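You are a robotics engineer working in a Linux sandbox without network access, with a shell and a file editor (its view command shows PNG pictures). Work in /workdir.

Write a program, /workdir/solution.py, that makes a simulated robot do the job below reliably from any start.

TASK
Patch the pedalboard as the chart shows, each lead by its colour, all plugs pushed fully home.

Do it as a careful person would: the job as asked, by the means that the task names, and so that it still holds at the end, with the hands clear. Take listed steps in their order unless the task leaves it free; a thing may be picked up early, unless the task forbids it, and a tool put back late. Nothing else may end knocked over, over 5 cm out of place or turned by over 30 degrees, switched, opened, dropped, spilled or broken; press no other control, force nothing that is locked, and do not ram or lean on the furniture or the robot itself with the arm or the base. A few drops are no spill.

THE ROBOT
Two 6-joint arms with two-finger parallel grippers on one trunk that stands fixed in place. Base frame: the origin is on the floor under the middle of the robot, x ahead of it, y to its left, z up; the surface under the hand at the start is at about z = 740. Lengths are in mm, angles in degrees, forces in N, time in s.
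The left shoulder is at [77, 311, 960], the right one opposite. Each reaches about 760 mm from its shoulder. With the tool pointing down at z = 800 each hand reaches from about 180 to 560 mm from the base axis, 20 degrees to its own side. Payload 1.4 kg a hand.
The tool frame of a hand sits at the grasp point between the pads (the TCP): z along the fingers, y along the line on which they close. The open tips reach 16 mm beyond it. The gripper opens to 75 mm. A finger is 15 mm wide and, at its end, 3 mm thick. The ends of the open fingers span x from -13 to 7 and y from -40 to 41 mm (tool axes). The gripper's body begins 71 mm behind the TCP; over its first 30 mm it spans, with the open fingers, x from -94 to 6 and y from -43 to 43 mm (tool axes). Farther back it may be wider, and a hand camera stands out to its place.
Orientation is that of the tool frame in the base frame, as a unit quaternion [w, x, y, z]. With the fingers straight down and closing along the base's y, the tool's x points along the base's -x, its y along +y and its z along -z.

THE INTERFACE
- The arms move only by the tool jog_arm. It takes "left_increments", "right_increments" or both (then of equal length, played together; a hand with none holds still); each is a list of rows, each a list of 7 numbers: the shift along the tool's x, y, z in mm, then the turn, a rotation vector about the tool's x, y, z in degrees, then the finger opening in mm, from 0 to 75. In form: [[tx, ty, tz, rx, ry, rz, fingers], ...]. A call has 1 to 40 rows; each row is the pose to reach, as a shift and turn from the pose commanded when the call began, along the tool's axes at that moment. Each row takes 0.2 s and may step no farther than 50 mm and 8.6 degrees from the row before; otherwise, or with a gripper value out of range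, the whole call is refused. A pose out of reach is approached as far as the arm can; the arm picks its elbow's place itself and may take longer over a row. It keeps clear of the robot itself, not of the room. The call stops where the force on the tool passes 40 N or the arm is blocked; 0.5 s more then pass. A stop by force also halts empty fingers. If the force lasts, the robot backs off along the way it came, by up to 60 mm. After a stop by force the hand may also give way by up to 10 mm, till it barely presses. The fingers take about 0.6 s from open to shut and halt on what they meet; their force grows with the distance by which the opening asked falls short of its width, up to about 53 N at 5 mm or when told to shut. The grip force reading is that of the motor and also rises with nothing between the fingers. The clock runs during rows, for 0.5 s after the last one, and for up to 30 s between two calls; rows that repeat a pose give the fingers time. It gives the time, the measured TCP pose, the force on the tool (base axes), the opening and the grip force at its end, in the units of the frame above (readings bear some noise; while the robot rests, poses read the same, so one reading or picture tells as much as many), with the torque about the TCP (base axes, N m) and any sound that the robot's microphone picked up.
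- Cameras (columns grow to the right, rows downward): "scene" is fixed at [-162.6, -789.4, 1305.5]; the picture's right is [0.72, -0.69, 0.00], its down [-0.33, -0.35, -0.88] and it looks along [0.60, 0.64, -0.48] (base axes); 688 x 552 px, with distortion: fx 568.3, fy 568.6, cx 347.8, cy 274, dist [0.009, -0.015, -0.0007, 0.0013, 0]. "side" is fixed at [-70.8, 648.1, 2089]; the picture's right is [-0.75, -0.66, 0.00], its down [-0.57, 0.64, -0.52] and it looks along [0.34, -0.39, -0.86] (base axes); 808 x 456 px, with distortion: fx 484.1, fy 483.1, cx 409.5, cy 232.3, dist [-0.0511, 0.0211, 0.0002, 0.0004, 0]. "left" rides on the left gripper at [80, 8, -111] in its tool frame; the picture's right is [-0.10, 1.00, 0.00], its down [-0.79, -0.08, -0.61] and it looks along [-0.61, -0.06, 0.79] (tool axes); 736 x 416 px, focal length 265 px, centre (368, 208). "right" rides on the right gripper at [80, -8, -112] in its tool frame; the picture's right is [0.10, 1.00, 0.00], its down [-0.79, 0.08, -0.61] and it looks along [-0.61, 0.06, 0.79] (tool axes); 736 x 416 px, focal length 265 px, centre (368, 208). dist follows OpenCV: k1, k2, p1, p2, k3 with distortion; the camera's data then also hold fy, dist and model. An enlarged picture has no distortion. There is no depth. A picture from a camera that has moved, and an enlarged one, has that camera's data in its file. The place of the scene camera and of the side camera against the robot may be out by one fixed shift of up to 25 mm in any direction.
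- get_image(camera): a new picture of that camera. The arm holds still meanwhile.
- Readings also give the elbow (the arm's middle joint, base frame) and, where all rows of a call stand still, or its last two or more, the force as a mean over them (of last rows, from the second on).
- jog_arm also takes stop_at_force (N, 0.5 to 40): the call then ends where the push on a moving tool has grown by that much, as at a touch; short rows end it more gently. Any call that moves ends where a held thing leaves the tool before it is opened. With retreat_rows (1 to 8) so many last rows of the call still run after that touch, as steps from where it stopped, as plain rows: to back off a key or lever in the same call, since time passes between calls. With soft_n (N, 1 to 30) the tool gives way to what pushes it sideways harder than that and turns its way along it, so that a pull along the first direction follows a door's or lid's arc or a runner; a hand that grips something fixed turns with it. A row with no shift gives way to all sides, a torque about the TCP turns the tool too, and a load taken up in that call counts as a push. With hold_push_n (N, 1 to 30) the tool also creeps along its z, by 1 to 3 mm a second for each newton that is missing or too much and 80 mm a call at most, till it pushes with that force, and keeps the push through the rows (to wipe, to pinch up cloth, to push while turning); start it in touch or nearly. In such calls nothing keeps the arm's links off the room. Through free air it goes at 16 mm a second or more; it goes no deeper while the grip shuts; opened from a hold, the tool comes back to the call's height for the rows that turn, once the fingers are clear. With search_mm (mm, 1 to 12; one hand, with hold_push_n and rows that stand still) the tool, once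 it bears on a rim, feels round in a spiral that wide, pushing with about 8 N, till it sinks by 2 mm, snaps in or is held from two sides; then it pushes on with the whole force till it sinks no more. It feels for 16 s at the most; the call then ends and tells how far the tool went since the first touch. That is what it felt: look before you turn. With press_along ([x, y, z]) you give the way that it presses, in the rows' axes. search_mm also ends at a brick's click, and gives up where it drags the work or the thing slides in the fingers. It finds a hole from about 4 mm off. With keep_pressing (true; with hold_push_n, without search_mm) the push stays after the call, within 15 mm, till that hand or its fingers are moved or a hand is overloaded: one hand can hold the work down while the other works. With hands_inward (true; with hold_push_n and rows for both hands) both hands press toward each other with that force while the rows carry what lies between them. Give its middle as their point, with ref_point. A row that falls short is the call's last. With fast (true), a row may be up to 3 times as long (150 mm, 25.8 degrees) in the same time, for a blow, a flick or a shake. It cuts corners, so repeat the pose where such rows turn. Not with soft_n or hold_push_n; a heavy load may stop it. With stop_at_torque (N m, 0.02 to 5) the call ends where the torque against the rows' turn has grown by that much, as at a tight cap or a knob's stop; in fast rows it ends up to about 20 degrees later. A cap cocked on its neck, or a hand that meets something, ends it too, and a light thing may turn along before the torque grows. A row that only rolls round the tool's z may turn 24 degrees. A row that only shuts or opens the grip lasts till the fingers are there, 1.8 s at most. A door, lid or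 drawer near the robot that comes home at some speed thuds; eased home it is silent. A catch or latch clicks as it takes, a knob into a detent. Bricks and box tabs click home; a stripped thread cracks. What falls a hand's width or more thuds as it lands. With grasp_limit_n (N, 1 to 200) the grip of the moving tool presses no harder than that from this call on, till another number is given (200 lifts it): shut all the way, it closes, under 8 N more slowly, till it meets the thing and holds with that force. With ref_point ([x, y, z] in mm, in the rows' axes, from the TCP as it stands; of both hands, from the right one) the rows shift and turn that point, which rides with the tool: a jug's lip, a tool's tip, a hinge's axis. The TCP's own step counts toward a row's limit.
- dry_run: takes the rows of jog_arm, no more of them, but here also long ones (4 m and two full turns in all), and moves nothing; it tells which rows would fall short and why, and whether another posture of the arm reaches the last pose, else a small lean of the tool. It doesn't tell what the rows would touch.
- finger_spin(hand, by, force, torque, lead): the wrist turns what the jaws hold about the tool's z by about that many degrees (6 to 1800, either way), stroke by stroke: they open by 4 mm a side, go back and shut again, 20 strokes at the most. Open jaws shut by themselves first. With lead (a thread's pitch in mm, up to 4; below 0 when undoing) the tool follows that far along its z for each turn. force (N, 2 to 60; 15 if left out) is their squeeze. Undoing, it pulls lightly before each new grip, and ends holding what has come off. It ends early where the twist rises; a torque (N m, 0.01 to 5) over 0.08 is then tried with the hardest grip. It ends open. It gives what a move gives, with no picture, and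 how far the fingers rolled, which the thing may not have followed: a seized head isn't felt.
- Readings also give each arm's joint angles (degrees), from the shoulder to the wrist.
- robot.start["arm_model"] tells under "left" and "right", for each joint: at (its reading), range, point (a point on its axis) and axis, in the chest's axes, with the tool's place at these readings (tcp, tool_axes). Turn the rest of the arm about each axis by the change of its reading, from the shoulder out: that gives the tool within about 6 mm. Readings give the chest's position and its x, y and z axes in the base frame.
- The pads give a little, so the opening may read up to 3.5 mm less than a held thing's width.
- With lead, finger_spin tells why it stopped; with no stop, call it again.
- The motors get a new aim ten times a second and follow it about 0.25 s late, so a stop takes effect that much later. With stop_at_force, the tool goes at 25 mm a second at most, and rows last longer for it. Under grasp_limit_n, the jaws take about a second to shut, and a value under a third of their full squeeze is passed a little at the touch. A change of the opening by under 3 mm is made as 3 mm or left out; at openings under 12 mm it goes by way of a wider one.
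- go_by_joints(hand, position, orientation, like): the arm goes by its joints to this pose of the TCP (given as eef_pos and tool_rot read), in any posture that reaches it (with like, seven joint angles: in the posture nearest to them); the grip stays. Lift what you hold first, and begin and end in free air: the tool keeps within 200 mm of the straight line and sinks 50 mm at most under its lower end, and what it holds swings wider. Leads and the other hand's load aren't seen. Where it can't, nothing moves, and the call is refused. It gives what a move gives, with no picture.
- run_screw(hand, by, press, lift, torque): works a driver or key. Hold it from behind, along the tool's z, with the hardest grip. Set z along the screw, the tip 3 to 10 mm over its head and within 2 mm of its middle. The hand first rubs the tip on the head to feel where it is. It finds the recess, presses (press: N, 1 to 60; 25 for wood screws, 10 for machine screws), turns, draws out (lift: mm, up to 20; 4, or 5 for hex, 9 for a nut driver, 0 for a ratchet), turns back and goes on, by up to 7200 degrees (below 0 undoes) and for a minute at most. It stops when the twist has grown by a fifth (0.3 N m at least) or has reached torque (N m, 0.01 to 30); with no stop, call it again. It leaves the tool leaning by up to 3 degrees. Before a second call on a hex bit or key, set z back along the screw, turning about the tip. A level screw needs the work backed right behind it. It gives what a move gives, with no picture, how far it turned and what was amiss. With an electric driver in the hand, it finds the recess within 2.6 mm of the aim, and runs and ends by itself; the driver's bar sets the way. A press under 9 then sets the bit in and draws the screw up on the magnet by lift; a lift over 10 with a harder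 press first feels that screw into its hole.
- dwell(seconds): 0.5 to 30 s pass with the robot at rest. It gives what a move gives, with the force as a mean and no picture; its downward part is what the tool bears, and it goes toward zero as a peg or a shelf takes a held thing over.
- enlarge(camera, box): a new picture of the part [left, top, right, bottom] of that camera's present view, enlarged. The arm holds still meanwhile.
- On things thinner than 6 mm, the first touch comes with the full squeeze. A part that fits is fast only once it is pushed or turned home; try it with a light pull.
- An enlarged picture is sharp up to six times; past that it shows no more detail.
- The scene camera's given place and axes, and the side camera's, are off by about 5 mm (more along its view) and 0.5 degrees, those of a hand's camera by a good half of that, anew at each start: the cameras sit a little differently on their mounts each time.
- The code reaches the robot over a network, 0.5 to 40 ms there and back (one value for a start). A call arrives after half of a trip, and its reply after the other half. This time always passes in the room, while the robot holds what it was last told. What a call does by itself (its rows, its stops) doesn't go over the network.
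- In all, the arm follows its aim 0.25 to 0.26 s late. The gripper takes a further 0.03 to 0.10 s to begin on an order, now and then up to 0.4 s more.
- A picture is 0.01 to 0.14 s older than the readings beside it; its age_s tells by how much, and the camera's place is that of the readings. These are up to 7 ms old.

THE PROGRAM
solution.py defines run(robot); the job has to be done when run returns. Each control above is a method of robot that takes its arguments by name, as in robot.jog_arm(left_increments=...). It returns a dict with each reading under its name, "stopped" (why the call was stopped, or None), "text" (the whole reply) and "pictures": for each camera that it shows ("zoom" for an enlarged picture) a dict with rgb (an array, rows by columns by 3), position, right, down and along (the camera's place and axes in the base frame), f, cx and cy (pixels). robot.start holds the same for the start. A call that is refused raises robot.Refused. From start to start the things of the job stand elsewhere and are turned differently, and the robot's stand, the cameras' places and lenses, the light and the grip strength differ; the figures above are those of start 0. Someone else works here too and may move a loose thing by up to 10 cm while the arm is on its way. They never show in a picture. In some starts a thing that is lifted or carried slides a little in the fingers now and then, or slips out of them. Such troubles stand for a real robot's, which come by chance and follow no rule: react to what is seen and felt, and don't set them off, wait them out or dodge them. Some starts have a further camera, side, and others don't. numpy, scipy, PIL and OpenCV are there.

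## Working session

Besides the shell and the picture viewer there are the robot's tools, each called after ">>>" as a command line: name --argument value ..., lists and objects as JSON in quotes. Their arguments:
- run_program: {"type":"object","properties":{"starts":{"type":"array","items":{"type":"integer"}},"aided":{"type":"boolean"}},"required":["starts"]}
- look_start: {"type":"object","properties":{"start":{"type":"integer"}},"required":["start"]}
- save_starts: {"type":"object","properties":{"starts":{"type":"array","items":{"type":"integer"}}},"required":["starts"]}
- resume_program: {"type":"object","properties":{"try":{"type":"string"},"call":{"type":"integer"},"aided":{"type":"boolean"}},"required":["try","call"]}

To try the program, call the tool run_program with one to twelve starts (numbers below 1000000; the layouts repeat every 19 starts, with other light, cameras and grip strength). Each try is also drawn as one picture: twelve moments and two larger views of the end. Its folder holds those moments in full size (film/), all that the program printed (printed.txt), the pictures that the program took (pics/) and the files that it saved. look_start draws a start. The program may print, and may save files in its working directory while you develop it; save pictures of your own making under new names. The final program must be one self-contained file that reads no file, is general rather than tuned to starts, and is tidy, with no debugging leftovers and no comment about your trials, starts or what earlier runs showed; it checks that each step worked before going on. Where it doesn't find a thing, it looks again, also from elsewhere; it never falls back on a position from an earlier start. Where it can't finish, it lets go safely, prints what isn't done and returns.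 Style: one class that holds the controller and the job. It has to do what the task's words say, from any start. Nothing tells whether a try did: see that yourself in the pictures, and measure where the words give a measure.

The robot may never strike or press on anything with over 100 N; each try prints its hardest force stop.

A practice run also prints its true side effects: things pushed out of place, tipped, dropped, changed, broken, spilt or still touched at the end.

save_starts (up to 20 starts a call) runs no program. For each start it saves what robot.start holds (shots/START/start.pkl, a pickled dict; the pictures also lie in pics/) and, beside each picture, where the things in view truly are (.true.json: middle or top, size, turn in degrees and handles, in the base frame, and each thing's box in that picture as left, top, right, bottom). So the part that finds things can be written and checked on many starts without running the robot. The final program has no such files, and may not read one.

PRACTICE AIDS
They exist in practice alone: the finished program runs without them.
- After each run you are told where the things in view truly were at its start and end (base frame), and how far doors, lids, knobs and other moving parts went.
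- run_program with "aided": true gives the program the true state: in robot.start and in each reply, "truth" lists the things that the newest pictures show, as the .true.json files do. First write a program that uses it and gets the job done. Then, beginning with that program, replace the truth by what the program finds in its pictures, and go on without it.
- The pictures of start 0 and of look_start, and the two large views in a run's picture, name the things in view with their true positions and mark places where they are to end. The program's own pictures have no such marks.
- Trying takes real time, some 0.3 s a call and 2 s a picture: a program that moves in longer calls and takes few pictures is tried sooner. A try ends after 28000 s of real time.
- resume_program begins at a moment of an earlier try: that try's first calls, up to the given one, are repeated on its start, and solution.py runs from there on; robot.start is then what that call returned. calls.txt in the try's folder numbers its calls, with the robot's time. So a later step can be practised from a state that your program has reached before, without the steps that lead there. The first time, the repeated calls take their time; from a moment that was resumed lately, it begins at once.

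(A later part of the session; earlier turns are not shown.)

```bash
cd /workdir && sed -n 1,430p src/f_job.py
```

```text
    def route(self, arm, place, axes):
        """Joint readings that go up, over and down to a pose, or None; the way bends toward easy reach where it has to."""
        here, here_axes = self.pose(arm)
        place = np.asarray(place, float)
        if self.joints_for(arm, place, axes, -1.0) is None:
            return None
        height = TABLE + 135 if np.linalg.norm(place[:2] - here[:2]) > 25 else 0
        for bend in (0, 15, 40, 80):
            over = [self.within_reach(arm, np.r_[spot[:2], max(spot[2], height)], bend) for spot in (here, place)]
            poses = [(over[0], here_axes), (over[1], axes), (place, axes)]
            if bend:
                middle = self.within_reach(arm, (over[0] + over[1]) / 2, 2 * bend)
                poses.insert(1, (middle, tool_axes(self.bearing(arm, middle), 20)))
            path = self.through(arm, poses)
            if path is not None:
                return path
        return self.arc(arm, place, axes)

    def arc(self, arm, place, axes):
        """Joint readings that raise the arm at its shoulder, swing it over a pose and lower it; or None."""
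        ends = [arm.q, self.joints_for(arm, place, axes, -1.0)]
        raised = [next((q - [0, lift, 0, 0, 0, 0] for lift in range(0, 40, 2)
                        if forward(arm, q - [0, lift, 0, 0, 0, 0])[0][2] > TABLE + 190), q) for q in ends]
        path = list(np.linspace(*raised, 12)) + [ends[1]]
        return path if self.rehearse((arm, self.orders_for(arm, path))) else None

    def travel(self, arm, place, axes):
        path = self.route(arm, place, axes)
        if path is None:
            self.trace("no way", start=self.pose(arm)[0], stop=place)
        return path is not None and self.follow(arm, path, 35)

    @staticmethod
    def within_reach(arm, place, step):
        """A place moved by up to step toward the distance from the shoulder at which the arm is freest."""
        out = (place - arm.points[0]) * [1, 1, 0]
        return place + unit(out) * np.clip(330 - np.linalg.norm(out), -step, step)

    def take_turn(self, hand):
        """Parks the other arm at its side, and returns this one."""
        for other in self.arms.values():
            if other.hand != hand and not other.parked:
                self.park(other)
        return self.arms[hand]

    def park(self, arm):
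        pose = np.array([290, SIDE[arm.hand] * 490, 970]), tool_axes(SIDE[arm.hand] * 20, 12)
        arm.parked = any(self.travel(arm, *pose) for _ in range(2)) or self.go_by_joints(arm, inverse(arm, *pose))

    # ------------------------------------------------------------ room to work

    def on_board(self, points):
        origin, axes = self.board_frame()
        return (points - origin) @ axes

    def from_board(self, points):
        origin, axes = self.board_frame()
        return origin + np.asarray(points, float) @ axes.T

    def inward(self):
        """The way into the jacks."""
        return toward(self.state[-1])

    def headroom(self, points, margin):
        """How far the lowest of these points is above the board, the plugs in it and the chart."""
        local = self.on_board(points)[:, None]
        blocks = np.array(BLOCKS + [(-100, JACKS[jack, 1] - 7, -54, JACKS[jack, 1] + 7, 55) for jack in self.plugged])
        over = ((local[..., :2] > blocks[:, :2] - margin) & (local[..., :2] < blocks[:, 2:4] + margin)).all(2)
        return np.where(over, local[..., 2] - blocks[:, 4], 99).min()

    def hand_fits(self, arm, place, axes, opening):
        """Whether the hand can come down to a pose without meeting the board or the table."""
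        fingers = np.vstack([(FINGER_SKIN + [0, opening / 2, 0]) * [1, side, 1] for side in (-1, 1)])
        camera = place + axes @ arm.eye - 22 * UP
        return (self.headroom(place + fingers @ axes.T, 1) > -5 and self.headroom(place + PALM @ axes.T, 10) > 10
                and self.headroom(camera[None], 28) > 6 and camera[2] > TABLE + 12)

    def clutter(self, points, colours):
        """The share of these points on the table that have one of these leads lying there."""
        cells = np.clip((points[..., :2] - CORNER) / CELL + 0.5, 0, np.array(GROUND.shape[:2]) - 1).astype(int)
        return sum(self.lying[colour][cells[..., 0], cells[..., 1]].mean() for colour in colours)

    def crowding(self, points, colour):
        """How much these points on the table are in the way of the other leads, lying loose or looped between their jacks."""
        x, y, _ = self.on_board(points).T
        loops = [JACKS[list(jacks), 1] for jacks in self.chart.values() if all(jack in self.plugged for jack in jacks)]
        return (self.clutter(points, set(TINTS) - {colour})
                + 0.1 * sum(((x > -245) & (y > ends.min() - 25) & (y < ends.max() + 25)).mean() for ends in loops))

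    def in_the_open(self, place, way):
        """Whether a plug lying there is clear of the board and of the robot's stand."""
        ground = self.footprint(place - RADIUS * UP, way, range(-30, 51, 8), (0, 8, 16))
        return place[0] > 240 and self.headroom(ground, 2) >= 0

    @staticmethod
    def footprint(place, way, along, aside):
        """A grid of points beside and along a lying plug."""
        side = np.cross(UP, way)
        return np.array([place + s * way + sign * t * side for s in along for t in aside for sign in (-1, 1)])

    # ------------------------------------------------------------ finding things

    def find_board(self, arm):
        """Looks for the board from above, as if it had never been seen."""
        self.grip(arm, 75)
        return any(self.travel(arm, [x, SIDE[arm.hand] * y, 950], tool_axes(0, 15)) and self.spot_board(arm, self.look(arm))
                   for x, y in ((420, 100), (390, -20), (420, 230), (330, 100)))

    def calibrate(self, arm):
        """Learns the camera's place on its mount, and the arm's offsets from views of the board."""
        side, centred, sighted = SIDE[arm.hand], False, 0
        self.grip(arm, 75)
        for x, y, z, yaw, lean in ((-100, 60, 210, 0, 15), (-170, 210, 140, -5, 5), (-140, 210, 135, -40, 25),
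                                   (-140, 60, 135, 20, 28), (-190, 280, 150, 40, 5), (-150, 120, 170, -20, 20)):
            if centred and sighted >= 4:
                break
            place = self.from_board([x, side * y, z])
            axes = tool_axes(side * yaw, lean)
            place = next((spot for spot in (self.within_reach(arm, place, step) for step in (0, 30, 60, 100, 140))
                          if self.joints_for(arm, spot, axes, 3) is not None), None)
            if place is not None and self.travel(arm, place, axes):
                centred = centred or self.centre_camera(arm)
                sighted += self.sight_board(arm, self.look(arm)) is not None
        return sighted >= 2

    def read_chart(self, arm):
        """Looks over the board at the chart, from up to three places; tells whether it was read."""
        self.grip(arm, 75)
        chart = self.from_board([310, 0, 160])
        for aside, z, lean in ((0, 1000, 60), (90, 1040, 55), (-60, 1060, 50)):
            place = np.array([430, SIDE[arm.hand] * np.clip(SIDE[arm.hand] * chart[1] + aside, 0, 300), z])
            if self.travel(arm, place, tool_axes(heading(chart - place), lean)):
                view = self.look_at(arm, chart, 380)
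                for row in pedal_rows(view)[:3]:
                    size = np.linalg.norm(row.span) * 400 / view.f
                    self.chart = wiring(self.look_at(arm, view.place + 400 * rays(view, row.middle), size)) or {}
                    if self.chart:
                        self.trace("chart", chart=self.chart)
                        return True
        return False

    def survey(self, spot):
        """Looks down on a spot of the table with the nearer hand, and maps the leads there."""
        arm = self.nearer_arm(spot)
        self.take_turn(arm.hand)
        self.grip(arm, 75)
        for step, lean in product((0, 25, 50, 90, 130, 180, 240), (0, 10)):
            place = self.within_reach(arm, np.r_[spot[:2], TABLE + 160], step)
            axes = tool_axes(0.6 * self.bearing(arm, place), lean)
            if self.joints_for(arm, place, axes, 3) is not None and self.travel(arm, place, axes):
                break
        view = self.look(arm)
        maps, at = colour_maps(view), project(view, GROUND)
        local = self.on_board(GROUND)
        seen = (inside(view, at) & (sample(self.own_fingers(arm, view), at) == 0)
                & (np.linalg.norm(GROUND - view.place, axis=-1) < 480) & ((local[..., 0] < -56) | (np.abs(local[..., 1]) > 230)))
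        for colour, lying in self.lying.items():
            lying[seen] = sample(maps[colour], at)[seen]
        return arm, view, maps

    def nearer_arm(self, spot):
        """The arm at work if it reaches a spot with ease, else the nearer one."""
        return min(self.arms.values(), key=lambda arm: max(np.linalg.norm((spot - arm.points[0])[:2]), 430) + 20 * arm.parked)

    def loose_plugs(self, arm, view, maps, colour):
        """The plugs of a colour that a survey shows lying about."""
        seated = [project(view, self.from_board(plug_in_jack(jack, colour, self.plugged[jack]).place))
                  for jack in self.chart[colour] if jack in self.plugged]
        return [plug for plug in find_plugs(view, maps, colour) if plug.place[0] > 150
                and all(np.linalg.norm(project(view, plug.place) - pixel) > 14 for pixel in seated)]

    def locate(self, colour, count):
        """Searches the table for the loose plugs of a colour, beginning where that lead was last seen."""
        side = np.sign(JACKS[list(self.chart[colour]), 1].sum())
        stations = [self.from_board([x, y * side, 0]) for x, y in
                    ((-90, 450), (-190, 450), (30, 450), (-170, 230), (-170, 0), (-170, -230), (-130, -450), (30, -450))]
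        spots = list(self.last_seen.get(colour, []))
        spots += sorted(stations, key=lambda spot: np.linalg.norm(spot - spots[0])) if spots else stations
        found, over, visited, spare = [], set(), [], 3
        while spots and len(found) < count and spare and len(visited) < 16:
            visited.append(spots.pop(0))
            arm, view, maps = self.survey(visited[-1])
            spare -= bool(found)
            cable = GROUND[cv2.erode(self.lying[colour], np.ones((2, 2), np.uint8)) > 0.6]
            unseen = np.linalg.norm(cable[:, None] - np.array(visited), axis=-1).min(1)
            if len(cable) > 8 and unseen.max() > 70 and len(visited) % 4:
                spots.insert(0, cable[unseen.argmax()])
            for plug in self.loose_plugs(arm, view, maps, colour):
                if len(found) < count and all(np.linalg.norm(plug.place - other.place) > 22 or other.view is view for other in found):
                    seen = self.examine(arm, plug, 6)
                    if seen is None:
                        if np.linalg.norm(plug.place - np.array(visited), axis=1).min() > 40:
                            spots.insert(0, plug.place)
                    elif all(np.linalg.norm(seen.place - other.place) > 12 for other in found):
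                        seen.view = view
                        found.append(seen)
            if found:
                ground = on_level(view, np.moveaxis(np.indices(view.rgb.shape[:2])[::-1], 0, -1), TABLE)
                near = np.linalg.norm(ground - found[0].place, axis=-1) < 200
                over |= {other for other in TINTS if other != colour and lies_under(maps[colour] * near, maps[other] * near)}
        if found:
            self.last_seen[colour] = [np.mean([plug.place for plug in found], 0)]
        self.trace("located", colour=colour, plugs=[(plug.place.round(), round(heading(plug.way))) for plug in found], over=over)
        return found, over

    def examine(self, arm, plug, doubt):
        """Looks closely at a loose plug that lies within doubt mm of where it was thought to be; or None.

        The result also tells whether another lead lies across its barrel (covered) or its pin (pinned).
        """
        view = self.look_at(arm, plug.place, 60 + 2 * doubt)
        maps = colour_maps(view)
        slopes = np.clip(slope_of(plug.way) + np.array([-12, 0, 12]), -80, 80)
        found = [other for other in find_plugs(view, maps, plug.colour, plug.place[2], slopes)
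                 if np.linalg.norm(other.place - plug.place) < doubt + 10]
        if not found:
            self.trace("examine", found=None)
            return None
        found = min(found, key=lambda other: np.linalg.norm(other.place - plug.place))
        hidden, sight = self.own_fingers(arm, view, 0.5), found.place - view.place
        spread = [8, 8, 1.5 + 6e4 / (sight @ sight), 10, 10]
        best = best_fit((fit_plug(view, moved(found, np.r_[sight * rise / sight[2], 0, 0]), spread, hidden=hidden)
                         for rise in (0, 6, -6, 12, 19, 27, 36)), 0.75)
        axis = project(view, best.place + np.arange(REAR, TIP)[:, None] * best.way)
        others = sum(sample(maps[colour], axis[None])[0] for colour in TINTS if colour != plug.colour) > 0.6
        best.covered, best.pinned = others[:24].sum() > 2, others.sum() > 2
        self.trace("examine", place=best.place, yaw=heading(best.way), slope=slope_of(best.way), score=best.score,
                   share=best.share, view=view, plug=best, crossed=others.sum())
        return best if best.share > 0.4 else None

    # ------------------------------------------------------------ plugs in the hand

    @staticmethod
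    def grasp_pose(plug, sense, lean):
        """The tool's pose that holds a barrel with the pin away from the camera (sense 1) or toward it (-1)."""
        axes = tool_axes(heading(sense * plug.way), lean + slope_of(sense * plug.way))
        hold = np.array([0.08 * lean - 0.5, 0, 9.4 + 0.07 * lean])
        return plug.place - (4.5 if sense > 0 else 0.0) * plug.way - axes @ hold, axes

    def can_grasp(self, arm, plug, sense, lean, margin=3.0):
        place, axes = self.grasp_pose(plug, sense, lean)
        return (all(self.joints_for(arm, place + rise * UP, axes, margin) is not None for rise in (0, 55))
                and self.hand_fits(arm, place, axes, 30))

    def grasp_cost(self, arm, plug, sense, lean):
        """Grows with the cables where the fingers will close, and with what went wrong with this grasp before."""
        lanes = self.footprint(plug.place, plug.way, range(-14, 9, 2), range(9, 22, 2))
        return (60 * self.clutter(lanes, set(TINTS) - {plug.colour}) + 2 * self.tried_near(plug.colour, plug.place)
                + 4 * self.setbacks[plug.colour, arm.hand, sense, lean, round(heading(plug.way) / 30)])

    def tried_near(self, colour, place):
        """How often that lead has been reached for at this place."""
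        return sum(np.linalg.norm(place - other) < 22 for other in self.reached_for[colour])

    def pick(self, arm, plug, sense, lean):
        """Takes a loose plug by its barrel and lifts it a little; tells whether it is in the hand."""
        self.take_turn(arm.hand)
        self.setbacks[plug.colour, arm.hand, sense, lean, round(heading(plug.way) / 30)] += 1
        self.reached_for[plug.colour].append(plug.place)
        place, axes = self.grasp_pose(plug, sense, lean)
        self.grip(arm, 50)
        if not self.travel(arm, place + 55 * UP, axes):
            return False
        pinned = plug.pinned
        for height, doubt in ((24, 26), (3, 8)):
            plug = self.examine(arm, plug, doubt)
            if plug is None or not self.can_grasp(arm, plug, sense, lean, -1.0):
                return False
            place, axes = self.grasp_pose(plug, sense, lean)
            arm.opening, pinned = 30.0, pinned or plug.pinned
            if not self.move(arm, place + (height + 1) * UP, axes, pace=10):
                return False
            self.settle(arm, place + height * UP, axes, 1.2, plug.way, tries=3)
        again = self.examine(arm, plug, 4)
        plug = again if again and again.share > 0.6 else plug
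        self.settle(arm, *self.grasp_pose(plug, sense, lean), 0.9, plug.way, tries=2, learn=False)
        place, axes = self.pose(arm)
        self.grip(arm, 0)
        arm.held = Record(colour=plug.colour, place=(plug.place - place) @ axes * [1, 0, 1],
                          way=unit(plug.way @ axes * [1, 0, 1]), up=UP @ axes, sense=sense, origin=plug)
        self.trace("picked", w=self.width(arm), F=self.force(arm), place=arm.held.place, way=arm.held.way, sense=sense, lean=lean, pinned=pinned)
        if pinned and self.holds(arm) and self.hand_fits(arm, place + 8 * UP - 50 * plug.way, axes, 14):
            self.carry(arm, [(place + 8 * UP - 50 * plug.way, axes)], 8)
        if self.holds(arm) and self.carry(arm, [(self.pose(arm)[0] + 30 * UP, axes)], 8):
            return True
        self.release(arm, 34)
        return False

    def holds(self, arm):
        return arm.held is not None and 11 < self.width(arm) < 15.5

    def check_hold(self, arm, view):
        """Measures in a view how a plug held by its rear sits in the fingers; tells whether it was made out."""
        view = self.in_tool(arm, view)
        starts = sorted(product((0, 5, -5, 10, -10, 15), (0, 9, -9, 18, -18)), key=lambda start: abs(start[0]) + 0.7 * abs(start[1]))
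        best = best_fit((fit_plug(view, moved(arm.held, np.r_[slide * arm.held.way, 0, tilt]), [2, 0.7, 2, 1, 8], sides=False)
                         for slide, tilt in starts), 0.72)
        self.trace("hold", place=best.place, pitch=slope_of(best.way), share=best.share, view=view, plug=best)
        if best.share > 0.5:
            arm.held = best
        return best.share > 0.5

    @staticmethod
    def pose_holding(held, place, way):
        """The tool's pose that gives a held plug this place and way."""
        ahead, mine = held.sense * way, held.sense * held.way
        aside, across = unit(np.cross(UP, ahead)), unit(np.array([0, 1, 0]) - mine * mine[1])
        axes = np.array([ahead, aside, np.cross(ahead, aside)]).T @ np.array([mine, across, np.cross(mine, across)])
        return place - axes @ held.place, axes

    def nearest_holding(self, arm, place, way):
        """Like pose_holding, but the plug turns less and tilts where the wrist cannot do it; or None."""
        axes = self.pose_holding(arm.held, place, way)[1]
        twist = wrap(yaw_of(axes) - self.bearing(arm, place))
        for less, tilt in sorted(product(np.arange(0, 1, 0.12), (0, 10, 20, 30)), key=lambda pair: 100 * pair[0] + pair[1]):
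            eased = turn(-less * twist * UP) @ axes @ turn([0, -tilt, 0])
            if self.joints_for(arm, place - eased @ arm.held.place, eased, 3) is not None:
                return place - eased @ arm.held.place, eased
        return None

    def held_plug(self, arm):
        place, axes = self.pose(arm)
        return Record(colour=arm.held.colour, place=place + axes @ arm.held.place, way=axes @ arm.held.way, up=UP)

    def carry(self, arm, poses, pace=15):
        """Moves the held plug through these poses of the tool; tells whether it got there."""
        return self.pass_through(arm, poses, pace) and self.holds(arm)

    def release(self, arm, opening):
        """Opens the fingers and lifts them off the plug."""
        self.grip(arm, opening)
        arm.held = None
        any(self.move(arm, self.within_reach(arm, self.pose(arm)[0] + 50 * UP, step), pace=10) for step in (0, 10, 25))

    def raise_plug(self, arm):
        """Lifts the held plug to a height at which it clears the board."""
        here = self.held_plug(arm)
        pose = self.nearest_holding(arm, np.r_[here.place[:2], TABLE + 100], here.way)
        return pose is not None and self.carry(arm, [pose])

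    def set_down(self, arm):
        """Puts the held plug where a hand can take it to its jack, or else wherever it can."""
        colour, origin = arm.held.colour, arm.held.origin
        self.last_seen[colour] = [self.held_plug(arm).place, origin.place]
        if self.holds(arm):
            self.raise_plug(arm)
            for place, way in islice(chain(self.staging_spots(arm), [(origin.place, origin.way)]), 6):
                poses = [self.pose_holding(arm.held, place + rise * UP, way) for rise in (70, 1)]
                if not self.holds(arm) or self.carry(arm, poses):
                    break
            self.last_seen[colour].insert(0, self.held_plug(arm).place)
        self.release(arm, 40)

    # ------------------------------------------------------------ laying leads ready

    def restage(self, plugs, jacks):
        """Moves a lead so that its plugs can be taken from behind; tells whether there was a way to try."""
        options = []
        for plug, arm, sense, lean in product(plugs, self.arms.values(), (-1, 1), (20, 30, 10, 40)):
            if plug.free and self.can_grasp(arm, plug, sense, lean):
                others = [other.place for other in plugs if other is not plug]
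                curl = np.sign(np.cross(plug.way, others[0] - plug.place)[2]) if others else SIDE[arm.hand]
                cost = (self.grasp_cost(arm, plug, sense, lean) + abs(lean - 22) / 15 + 1.5 * (curl != SIDE[arm.hand])
                        + np.linalg.norm((plug.place - arm.points[0])[:2]) / 150)
                options.append((cost, arm, plug, sense, lean, curl))
        if not options:
            return False
        _, arm, plug, sense, lean, curl = min(options, key=lambda option: option[0])
        if self.pick(arm, plug, sense, lean) and not (len(jacks) == 2 and self.lay_lead(arm, curl)):
            self.set_down(arm)
        return True

    def lay_lead(self, arm, curl):
        """Lifts the whole lead and lays it across in front of the board, where its own bend turns both pins to the board.

        Curl is 1 if the cable bends round to the left of the held plug, and -1 if to the right. Tells whether it was laid.
        """
        colour, side, start = arm.held.colour, SIDE[arm.hand], self.held_plug(arm)
        options = []
        for x, y, slant in product(range(240, 441, 25), range(0, 571, 30), (-30, -15, 0, 15)):
            touch = np.array([x, self.state[-3] + side * y, TABLE + RADIUS])
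            way = toward(curl * (slant - 90))
            end = touch + 340 * way
            ends = np.vstack([self.footprint(end, way, range(-20, 51, 10), (0, 12, 24)),
                              self.footprint(touch, way, range(0, 131, 10), (0, 15, 30))])
            if min(end[0], x) < 235 or max(abs(touch[1]), abs(end[1])) > 620 or self.headroom(ends - RADIUS * UP, 8) < 0:
                continue
            outer = max(side * self.on_board(np.array([touch, end]))[:, 1])
            cost = (100 * self.crowding(ends, colour) + abs(outer - 360) / 60 + abs(slant + 10) / 20
                    + 40 * self.crowding(self.footprint(touch, way, range(130, 320, 10), (0, 20, 40)), colour)
                    + max(0, 340 - x) / 40 + max(0, 280 - end[0]) / 25)
            options.append((cost, touch, way))
        for cost, touch, way in sorted(options, key=lambda option: option[0])[:60]:
            poses = self.laying_path(arm, start, touch, way)
            if poses:
                self.trace("lay", touch=touch, way=heading(way), cost=cost)
                if not self.carry(arm, poses, 18):
                    break
                self.lying[colour][:] = 0
                self.last_seen[colour] = [touch + 210 * way, touch + 60 * way, touch + 340 * way]
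                self.release(arm, 40)
                return True
        return False

    def laying_path(self, arm, start, touch, way):
        """Poses that raise the lead till it hangs free, touch its other plug down, and lay the cable along a way."""
        top = self.nearest_holding(arm, touch + 95 * way + 348 * UP, way)
        if top is None:
            return None
        boot = -unit((top[1] @ arm.held.way) * [1, 1, 0])
        poses = []
        for rise in (120, 220, 300):
            spots = (start.place + (touch - start.place) * share * [1, 1, 0] + rise * UP for share in np.arange(0, 1.1, 0.2))
            poses.append(next(filter(None, (self.nearest_holding(arm, spot, start.way) for spot in spots)), None))
        poses.append(self.nearest_holding(arm, touch - 95 * boot + 348 * UP, -boot))
        poses += [self.nearest_holding(arm, touch + out * way + rise * UP, way)
                  for out, rise in ((190, 300), (270, 235), (325, 160), (355, 83), (355, 28))]
        if any(pose is None for pose in poses):
            return None
        last = unit((poses[-1][1] @ arm.held.way) * [1, 1, 0])
        poses.append(self.pose_holding(arm.held, touch + 340 * way + UP, last))
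        fits = last @ way > 0.6 and self.hand_fits(arm, *poses[-1], 40) and self.through(arm, poses) is not None
        return poses if fits else None

    def open_jacks(self, colour):
        return [jack for jack in self.chart[colour] if jack not in self.plugged]

    def anchor(self, colour):
        """Where a lead's cable leaves its plug in a jack, or would do so midway between its jacks; in the board's frame."""
```

```bash
cd /workdir && sed -n 430,850p src/f_job.py
```

```text
        """Where a lead's cable leaves its plug in a jack, or would do so midway between its jacks; in the board's frame."""
        jacks = [jack for jack in self.chart[colour] if jack in self.plugged] or list(self.chart[colour])
        return JACKS[jacks].mean(0) + [BOOT - COLLAR, 0, 0]

    def resting_spots(self, colour):
        """Places and ways, the best first, in which the loose plug of a lead can wait in the open."""
        anchor, options = self.anchor(colour), []
        for x, y, side, yaw in product(range(-130, 91, 20), range(90, 241, 30), (-1, 1), range(10, 161, 20)):
            place, way = self.from_board([anchor[0] + x, anchor[1] + side * y, RADIUS]), toward(self.state[-1] + side * yaw)
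            if np.hypot(x, y) < 255 and self.in_the_open(place, way):
                cost = (80 * self.crowding(self.footprint(place, way, range(-30, 51, 8), (0, 8, 16)), colour) + max(0, x + 20) / 40
                        + abs(yaw - 0.25 * y) / 15 + abs(y - 170) / 60 + max(0, 275 - place[0]) / 15 + 2 * self.tried_near(colour, place))
                options.append((cost, place, way))
        return [option[1:] for option in sorted(options, key=lambda option: option[0])]

    def staging_spots(self, arm):
        """The resting spots that the held plug can be put in; first those from which it can be plugged in, even if it springs round."""
        colour, spots = arm.held.colour, []
        for place, way in self.resting_spots(colour):
            pose = self.pose_holding(arm.held, place, way)
            if len(spots) < 50 and self.hand_fits(arm, *pose, 40) and self.joints_for(arm, *pose, 2) is not None:
                spots.append((place, way))
        for springs, (place, way) in product(((0, -18, 18), (0, -8, 8), (0,), ()), spots):
            if all(self.plan_plugging([Record(colour=colour, place=place, way=turn(spring * UP) @ way, free=True)], self.open_jacks(colour))
                   for spring in springs):
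                self.trace("stage", place=place, way=heading(way), springs=springs)
                yield place, way

    def cable_grasps(self, colour):
        """Looks for where a hand can take a lead by its cable, near a loose plug if one shows.

        Returns the arm, the place, the tool's axes and how far the plug is from there; or None.
        """
        spot = self.last_seen.get(colour, [self.from_board(self.anchor(colour) - [70, 0, 0])])[0]
        ends = [plug.place for plug in self.loose_plugs(*self.survey(spot), colour)]
        cable = GROUND[cv2.erode(self.lying[colour], np.ones((2, 2), np.uint8)) > 0.6]
        anchor, options = self.from_board(self.anchor(colour)), []
        for place in cable[::max(1, len(cable) // 60)]:
            near = cable[np.linalg.norm(cable - place, axis=1) < 13]
            place, (sizes, ways) = near.mean(0), np.linalg.svd(near - near.mean(0), full_matrices=False)[1:]
            loose = min((np.linalg.norm(place - end) for end in ends), default=max(40, 290 - np.linalg.norm(place - anchor)))
            if len(near) < 8 or sizes[1] > 0.45 * sizes[0] or loose < 34 or np.linalg.norm(place - anchor) < 50:
                continue
            cost = (60 * self.clutter(self.footprint(place, ways[0], range(-10, 11, 2), range(9, 20, 2)), TINTS)
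                    + loose / 25 + 3 * self.tried_near(colour, place))
            for arm, sense, lean in product(self.arms.values(), (-1, 1), (12, 30)):
                axes = tool_axes(heading(sense * ways[0]), lean)
                options.append((cost + lean / 20 + abs(wrap(yaw_of(axes) - self.bearing(arm, place))) / 60
                                + np.linalg.norm((place - arm.points[0])[:2]) / 200, arm, place, axes, loose))
        for _, arm, place, axes, loose in sorted(options, key=lambda option: option[0]):
            tool = place - 2 * UP - axes @ [6, 0, 16]
            if self.hand_fits(arm, tool, axes, 30) and all(self.joints_for(arm, tool + rise * UP, axes, 3) is not None for rise in (0, 60)):
                return arm, place, axes, loose
        return None

    def tug(self, colour):
        """Takes a lead by its cable and lays its loose end in the open; tells whether there was a way to try."""
        grasp = self.cable_grasps(colour)
        if grasp is None:
            return False
        arm, place, axes, loose = grasp
        self.reached_for[colour].append(place)
        self.trace("tug", hand=arm.hand, place=place, yaw=yaw_of(axes), loose=loose)
        self.grip(self.take_turn(arm.hand), 34)
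        tips = 2 * UP + axes @ [6, 0, 16]
        for rise in (60, 20):
            if not self.travel(arm, place - tips + rise * UP, axes):
                return True
            view, across = self.look_at(arm, place, 110), place + np.arange(-30, 31)[:, None] * axes[:, 1]
            cable = across[sample(colour_maps(view)[colour], project(view, across)[None])[0] > 0.6]
            if len(cable):
                nearest = cable[np.linalg.norm(cable - place, axis=1).argmin()]
                place = cable[np.linalg.norm(cable - nearest, axis=1) < 8].mean(0)
        self.follow(arm, self.line(arm, place - tips, axes, 8) or [arm.q], 8, learn=False)
        self.grip(arm, 0)
        self.trace("tugging", w=self.width(arm))
        if 1.5 < self.width(arm) < 15:
            self.drag(arm, colour, place, loose)
        self.release(arm, 40)
        return True

    def drag(self, arm, colour, start, loose):
        """Lifts a cable that is held about loose mm from its plug, and lowers it so that the plug lies in a resting spot."""
        anchor, (tool, axes) = self.from_board(self.anchor(colour)), self.pose(arm)
        leash = 500 if len(self.open_jacks(colour)) == 2 else max(np.linalg.norm(start - anchor), 295 - 1.3 * loose)
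        for spot, _ in self.resting_spots(colour)[::4]:
            out = unit((spot - anchor) * [1, 1, 0])
            lift = min(loose + 70, 0.7 * leash)
            points = [start + lift * UP, spot + 30 * out + (lift - 20) * UP, spot - min(loose, 90) * out + 15 * UP]
            points = [anchor + unit(point - anchor) * min(np.linalg.norm(point - anchor), leash) for point in points]
            yaws = [self.bearing(arm, point) + share * wrap(yaw_of(axes) - self.bearing(arm, start))
                    for point, share in zip(points, (0.9, 0.7, 0.7))]
            poses = [(point + tool - start, turn((yaw - yaw_of(axes)) * UP) @ axes) for point, yaw in zip(points, yaws)]
            if np.linalg.norm(spot - start) > 70 and self.hand_fits(arm, *poses[-1], 40) and self.through(arm, poses):
                self.pass_through(arm, poses, 12)
                self.lying[colour][:] = 0
                self.last_seen[colour] = [spot, start]
                return

    # ------------------------------------------------------------ the jacks

    def before_jack(self, held, jack, gap, rise=0.0):
        """The tool's pose with the pin's tip that far in front of a jack."""
        return self.pose_holding(held, self.from_board(JACKS[jack] + [-gap - TIP, 0, rise]), self.inward())

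    def plan_plugging(self, plugs, jacks):
        """The best arm, plug, lean and jack for plugging in at once, or None."""
        options = []
        for plug, arm, lean in product(plugs, self.arms.values(), (24, 18, 30, 37, 14)):
            if not (plug.free and self.can_grasp(arm, plug, 1, lean)):
                continue
            place, axes = self.grasp_pose(plug, 1, lean)
            held = Record(place=(plug.place - place) @ axes, way=plug.way @ axes, sense=1)
            others = [other.place for other in plugs if other is not plug]
            for jack in jacks:
                poses = [self.before_jack(held, jack, gap, rise) for gap, rise in ((20, 55), (12, 0), (-DEPTH - 12, 0))]
                if any(self.joints_for(arm, *pose, 2.5) is None for pose in poses):
                    continue
                cost = (self.grasp_cost(arm, plug, 1, lean) + abs(lean - 25) / 8 + 3 * (lean < 16)
                        + max(np.linalg.norm((poses[1][0] - arm.points[0])[:2]), 400) / 60)
                cost += 4 * (SIDE[arm.hand] * JACKS[jack, 1] < -75)
                if others:
                    curl = np.sign(np.cross(plug.way, others[0] - plug.place)[2])
                    cost += 6 * (curl * (JACKS[sum(jacks) - jack, 1] - JACKS[jack, 1]) < 0)
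                    boot = self.from_board([JACKS[jack, 0] + BOOT - COLLAR, JACKS[jack, 1], RADIUS])
                    away, way = np.linalg.norm(others[0] - boot), unit(others[0] - boot)
                    left = boot + min(away, 270) * way
                    cost += (40 * self.crowding(self.footprint(left, way, range(-40, 41, 10), (0, 20)), plug.colour)
                             + 3 * (not self.in_the_open(left, way)) - min(away, 330) / 40)
                options.append((cost, arm, plug, lean, jack))
        return min(options, key=lambda option: option[0])[1:] if options else None

    def tip_offset(self, arm, jack):
        """Where the pin's tip is, from the mouth of a jack, in the board's axes."""
        plug = self.held_plug(arm)
        return self.on_board(plug.place + TIP * plug.way) - JACKS[jack]

    def bring(self, arm, jack):
        """Carries the held plug to a point above and before its jack, and sees how the board and the plug stand."""
        return (self.raise_plug(arm) and self.carry(arm, [self.before_jack(arm.held, jack, 25, 55)]) and self.resight_board(arm)
                and self.check_hold(arm, self.look_at(arm, self.held_plug(arm).place, 90)))

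    def aim(self, arm, jack):
        """Brings the pin's tip to the mouth of a jack, looking at both on the way."""
        if self.tip_offset(arm, jack)[2] > 20 and not self.carry(arm, [self.before_jack(arm.held, jack, 20, 45)], 10):
            return False
        for gap, tolerance in ((12, 1.5), (4, 0.8), (4, 0.5), (4, 0.5)):
            tip, goal = arm.held.place + TIP * arm.held.way, self.before_jack(arm.held, jack, gap)
            if np.linalg.norm(self.tip_offset(arm, jack) + [gap, 0, 0]) > 6 and not self.carry(arm, [goal], 10):
                return False
            self.settle(arm, *goal, tolerance, self.inward(), tip)
            if not (self.holds(arm) and self.resight_board(arm)):
                return False
            view = self.look_at(arm, self.held_plug(arm).place + 25 * self.inward(), 110)
            if not self.check_hold(arm, view):
                return False
            self.sight_board(arm, view)
            offset = self.tip_offset(arm, jack)
            self.trace("aim", gap=gap, off=offset, way=self.held_plug(arm).way @ self.board_frame()[1])
            if gap < 5 and np.linalg.norm(offset[1:]) < 0.9:
                break
        return np.linalg.norm(offset[1:]) < 3

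    def push(self, arm, newtons):
        """Presses the held plug lightly along the jacks, wherever it has got to."""
        order = self.pressing(arm, arm.held.place, newtons * self.inward(), 1.5 * self.inward() * np.sign(newtons))
        return self.sweep((arm, self.shaken(arm, order, 1.2, 0.7)))

    def insert(self, arm, jack):
        """Slides the aimed plug in as far as the jack's catch; tells whether it is well inside."""
        for depth in (-1, 2, 6):
            goal = self.joints_for(arm, *self.before_jack(arm.held, jack, -depth), -2.0)
            if goal is None or not self.follow(arm, [goal], 8):
                return False
            self.trace("enter", off=self.tip_offset(arm, jack), jack=jack)
            if self.tip_offset(arm, jack)[0] < depth - 3.5:
                break
        for newtons in (3, 5, 7, 8, 9, 10, 11, 11):
            self.push(arm, newtons)
            depth = self.tip_offset(arm, jack)[0] - FLEX * newtons
            self.trace("push", n=newtons, depth=depth, off=self.tip_offset(arm, jack))
            if not 3 < depth < DEPTH - CATCH - 3.5:
                break
        self.push(arm, 0)
        return self.tip_offset(arm, jack)[0] > 7 and np.linalg.norm(self.tip_offset(arm, jack)[1:]) < 5

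    def plug_in(self, arm, jack):
        """Takes the held plug to a jack and pushes it in, or else puts it down again."""
        colour = arm.held.colour
        self.lying[colour][:] = 0
        self.last_seen[colour] = [self.from_board([-170, JACKS[sum(self.chart[colour]) - jack, 1] * 2 - JACKS[jack, 1], 0]),
                                  arm.held.origin.place]
        there = False
        for _ in range(4):
            there = self.holds(arm) and (there or self.bring(arm, jack)) and self.aim(arm, jack)
            if there and self.insert(arm, jack):
                self.plugged[jack] = CATCH
                return self.drive_home(arm, jack)
            if self.holds(arm) and np.linalg.norm(self.tip_offset(arm, jack)) < 20:
                self.carry(arm, [self.before_jack(arm.held, jack, 12)], 6)
        self.set_down(arm)
        self.find_board(arm)

    def inspect(self, arm, jack):
        """Looks at a jack from where the hand is, and notes how far its plug stands out; tells whether it saw the plug."""
        view = self.look_at(arm, self.from_board(JACKS[jack] - [20, 0, 0]), 110)
        hidden = self.own_fingers(arm, view, 0.5)
        view = self.sight_board(arm, view) or self.in_board(arm, view)
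        fit = max((fit_plug(view, plug_in_jack(jack, self.colour_for(jack), gap), [4, 1, 0.5, 2, 2], hidden)
                   for gap in (0, 4, 8, 11, 14, 18, 22)), key=lambda fit: fit.share)
        self.trace("inspect", jack=jack, gap=JACKS[jack, 0] - COLLAR - fit.place[0], share=fit.share, place=fit.place - JACKS[jack], way=fit.way, view=view, plug=fit)
        if fit.share > 0.35:
            self.plugged[jack] = JACKS[jack, 0] - COLLAR - fit.place[0]
        return fit.share > 0.35

    def check_jacks(self, jacks):
        """Looks at the jacks of one pedal from above, and from other sides for a plug that it misses."""
        y, missed, views = JACKS[jacks, 1].mean(), list(jacks), 0
        for x, aside, yaw, lean in ((-105, 0, 0, 12), (-90, 35, -20, 25), (-90, -35, 20, 25)):
            place = self.from_board([x, y + aside, 118])
            arm = self.take_turn(self.nearer_arm(place).hand)
            self.grip(arm, 75)
            if self.travel(arm, place, tool_axes(self.state[-1] + yaw, lean)) and self.resight_board(arm):
                missed, views = [jack for jack in missed if not self.inspect(arm, jack)], views + 1
            if not set(missed) & set(self.plugged):
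                return
        for jack in missed if views else ():
            self.plugged.pop(jack, None)

    # ------------------------------------------------------------ pushing home

    def can_press(self, arm, pose, point, force):
        """Whether the arm reaches a pose from above, and its joints have the room to press with a force there."""
        q = self.joints_for(arm, *pose, 1)
        if q is None or self.joints_for(arm, pose[0] + 45 * UP, pose[1], 1) is None:
            return False
        order = q + yield_of(arm, q, point, force)
        place, axes = forward(arm, order)
        return (min(*(order - arm.limits[:, 0]), *(arm.limits[:, 1] - order), order[2] - 15, off_stand(place + axes @ arm.eye) / 4) > 3
                and np.linalg.norm(place - pose[0]) < MOST_LEAD and abs(order[1] - q[1]) < 10)

    def other_arm(self, arm):
        return next(other for other in self.arms.values() if other is not arm)

    def holds_for(self, arm, jack):
        """Poses, the best first, with the shut fingertips on a bare part of a pedal beside a jack, and the force to hold it with."""
        options = [(SIDE[arm.hand] * (y - JACKS[jack, 1]) / 10 - newtons + lean / 100 + abs(away) / 20, y, newtons, lean, away)
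                   for y, newtons, lean, away in product(BARE_SPOTS, (24, 19, 14), (0, 10, 20, 30, 38), (0, 30))
                   if SIDE[arm.hand] * (y - JACKS[jack, 1]) > 95]
        for _, y, newtons, lean, away in sorted(options):
            spot = np.array([8, y, BOXES[0][1][2]])
            axes = tool_axes(self.bearing(arm, self.from_board(spot)) + SIDE[arm.hand] * away, lean)
            force = -newtons * (UP + 0.4 * self.inward())
            if self.can_press(arm, (self.from_board(spot) - axes @ FINGERTIPS, axes), FINGERTIPS, force):
                yield Record(spot=spot, axes=axes, force=force)

    def over_hold(self, hold, rise):
        return self.from_board(hold.spot) - hold.axes @ FINGERTIPS + rise * UP, hold.axes

    def can_assist(self, helper, hold, arm):
        """Whether a hand can get to a hold and press there while the other one pushes its plug, without the arms meeting."""
        q, firm = self.joints_for(helper, *self.over_hold(hold, 0)), self.pressing(arm, arm.held.place, 27 * self.inward())
        stages = [q + yield_of(helper, q, FINGERTIPS, force) for force in (0 * UP, hold.force * UP, hold.force)]
        pushes = [arm.order] + self.shaken(arm, firm, 2.0)
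        pairs = [(stage, push) for stage in stages for push in pushes]
        if not self.rehearse((helper, [stages[0] - [0, 25, 0, 0, 0, 0]] + [stage for stage, _ in pairs]),
                             (arm, [arm.order] + [push for _, push in pairs])):
            return False
        return self.route(helper, *self.over_hold(hold, 45)) is not None

    def hold_board(self, helper, arm, jack):
        """Sets a hand's fingertips on a pedal; returns the force with which they can keep the board from sliding, or None."""
        hold = next((hold for hold in self.holds_for(helper, jack) if self.can_assist(helper, hold, arm)), None)
        if hold is None or not self.travel(helper, *self.over_hold(hold, 45)):
            return None
        self.grip(helper, 0)
        self.sight_board(helper, self.look(helper))
        self.trace("holding", hand=helper.hand, spot=hold.spot, yaw=yaw_of(hold.axes), slope=slope_of(hold.axes[:, 2]), force=hold.force)
        if not self.pass_through(helper, [self.over_hold(hold, rise) for rise in (22, 1)], 7):
            return None
        touch = self.shaken(helper, self.pressing(helper, FINGERTIPS, -5 * UP, -2 * UP), 1.0)
        return hold.force if self.sweep((helper, touch), pace=15) else None

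    def drive_home(self, arm, jack):
        """Pushes the held plug past the jack's catch while the other hand holds the board, lets go and looks."""
        helper, home = self.other_arm(arm), self.before_jack(arm.held, jack, -DEPTH)
        if self.hand_fits(arm, *home, 20) and self.can_press(arm, home, arm.held.place, 23 * self.inward()):
            force = self.hold_board(helper, arm, jack)
            if force is not None:
                self.shove(arm, helper, jack, force)
                self.sweep((helper, self.shaken(helper, helper.q, 1.0)))
                self.move(helper, self.pose(helper)[0] + 45 * UP, pace=12)
        self.release(arm, 27)
        self.doubt_board(3)
        if not (self.resight_board(arm) and self.inspect(arm, jack)):
            self.check_jacks([jack])

    def shove(self, arm, helper, jack, hold):
        """Gives ever firmer pushes, eased off each time, until the plug snaps in or the board gives way."""
        way = self.inward()
        self.push(arm, 8)
        for newtons in (20, 22, 24, 25, 26, 27):
            light, firm = (self.pressing(arm, arm.held.place, force * way, way) for force in (8, newtons))
            rest, down, back = (self.pressing(helper, FINGERTIPS, force) for force in (-6 * UP, hold * UP, hold))
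            push = self.shaken(arm, firm, 1.0)
            self.sweep((arm, [light] + push + [light]), (helper, [down] + [back] * len(push) + [rest]))
            self.trace("shove", n=newtons, heard=self.heard, off=self.tip_offset(arm, jack), jack=jack, helper=self.on_board(self.pose(helper)[0]))
            if "snap" in self.heard or self.tip_offset(arm, jack)[0] - 8 * FLEX > DEPTH + 3:
                break
        self.push(arm, 0)

    def pushing_pose(self, arm, jack):
        """A pose in which the arm can take hold of the plug in a jack and push hard, or None."""
        place = self.from_board(plug_in_jack(jack, None, self.plugged[jack] + 3).place)
        for lean in (40, 34, 46, 28, 22):
            axes = tool_axes(self.state[-1], lean)
            if all(self.can_press(arm, (place + step * self.inward() - axes @ [0, 0, 8], axes), np.array([0, 0, 8]), 24 * self.inward())
                   for step in (0, self.plugged[jack])):
                return place - axes @ [0, 0, 8], axes
        return None

    def push_home(self, jack):
        """Takes hold again of a plug that is not home, and pushes it."""
        self.setbacks[jack] += 1
        arms = [arm for arm in self.arms.values() if self.pushing_pose(arm, jack) and any(self.holds_for(self.other_arm(arm), jack))]
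        if not arms:
            return
        arm = self.take_turn(max(arms, key=lambda arm: SIDE[arm.hand] * JACKS[jack, 1]).hand)
        self.grip(arm, 27)
        for rise, tolerance in ((45, 9), (16, 1.2), (0, 0.8)):
            pose = self.pushing_pose(arm, jack)
            if pose is None or not (self.travel if rise > 20 else self.move)(arm, pose[0] + rise * UP, pose[1]):
                return
            self.settle(arm, pose[0] + rise * UP, pose[1], tolerance, self.inward())
            if rise and not self.resight_board(arm) or rise > 20 and self.inspect(arm, jack) and self.plugged[jack] < HOME:
                return
        self.grip(arm, 0)
        place, axes = self.pose(arm)
        barrel = self.from_board(plug_in_jack(jack, None, self.plugged[jack]).place)
        arm.held = Record(colour=self.colour_for(jack), place=(barrel - place) @ axes * [1, 0, 1], way=self.inward() @ axes, sense=1)
        if self.holds(arm):
            self.drive_home(arm, jack)
        else:
            self.release(arm, 27)
            self.check_jacks([jack])

    # ------------------------------------------------------------ the job

    def patch(self, colour, waiting):
        """Plugs in both ends of a lead; a waiting lead that lies on top of it goes first."""
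        for _ in range(14):
            proud = [jack for jack in self.chart[colour] if self.plugged.get(jack, 0) > HOME and self.setbacks[jack] < 2]
            if proud:
                self.push_home(proud[0])
                continue
            jacks = self.open_jacks(colour)
            if not jacks:
                return
            plugs, over = self.locate(colour, len(jacks))
            first = [other for other in waiting if other in over]
            if first:
                waiting.remove(first[0])
                self.patch(first[0], waiting)
            elif not (self.advance(plugs, jacks, choosy=True) or self.tug(colour) or self.advance(plugs, jacks, choosy=False)):
                return

    def advance(self, plugs, jacks, choosy):
        """Plugs one of these plugs in, or lays it ready for that; tells whether there was a way to try.

        A choosy try leaves alone a plug that is covered or has often been reached for in vain.
        """
        for plug in plugs:
            plug.free = not (choosy and (plug.covered or self.tried_near(plug.colour, plug.place) > 2))
        plan = self.plan_plugging(plugs, jacks)
        if plan is None:
            return self.restage(plugs, jacks)
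        arm, plug, lean, jack = plan
        self.trace("plan", hand=arm.hand, colour=plug.colour, lean=lean, jack=jack)
        if self.pick(arm, plug, 1, lean):
            self.plug_in(arm, jack)
        return True

    def undone(self):
        return [jack for jack in range(len(JACKS)) if self.plugged.get(jack, DEPTH) > HOME]

    def work(self):
        """Does the job; returns what is left undone."""
        if not any(self.find_board(self.take_turn(hand)) for hand in HANDS):
            return ["the pedalboard was not found"]
        for hand in HANDS:
            self.calibrate(self.take_turn(hand))
        if not any(self.read_chart(self.take_turn(hand)) for hand in HANDS[::-1]):
            return ["the chart could not be read"]
        for _ in range(3):
            waiting = sorted(self.chart, key=lambda colour: -np.ptp(JACKS[list(self.chart[colour]), 1]))
            while waiting:
                self.patch(waiting.pop(0), waiting)
            for jack in range(0, len(JACKS), 2):
                self.check_jacks([jack, jack + 1])
            if not self.undone():
                break
            for jack in self.undone():
                self.setbacks[jack] = 0
        return [f"the {self.colour_for(jack)} plug is not {'home in' if jack in self.plugged else 'in'} {JACK_NAMES[jack]}"
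                for jack in self.undone()]

    def run(self):
        missing = self.work()
        for arm in self.arms.values():
            self.park(arm)
        print("Not done: " + "; ".join(missing) + "." if missing else "All four leads are patched and their plugs are home.")

    def trace(self, tag, **data):
        pass
```

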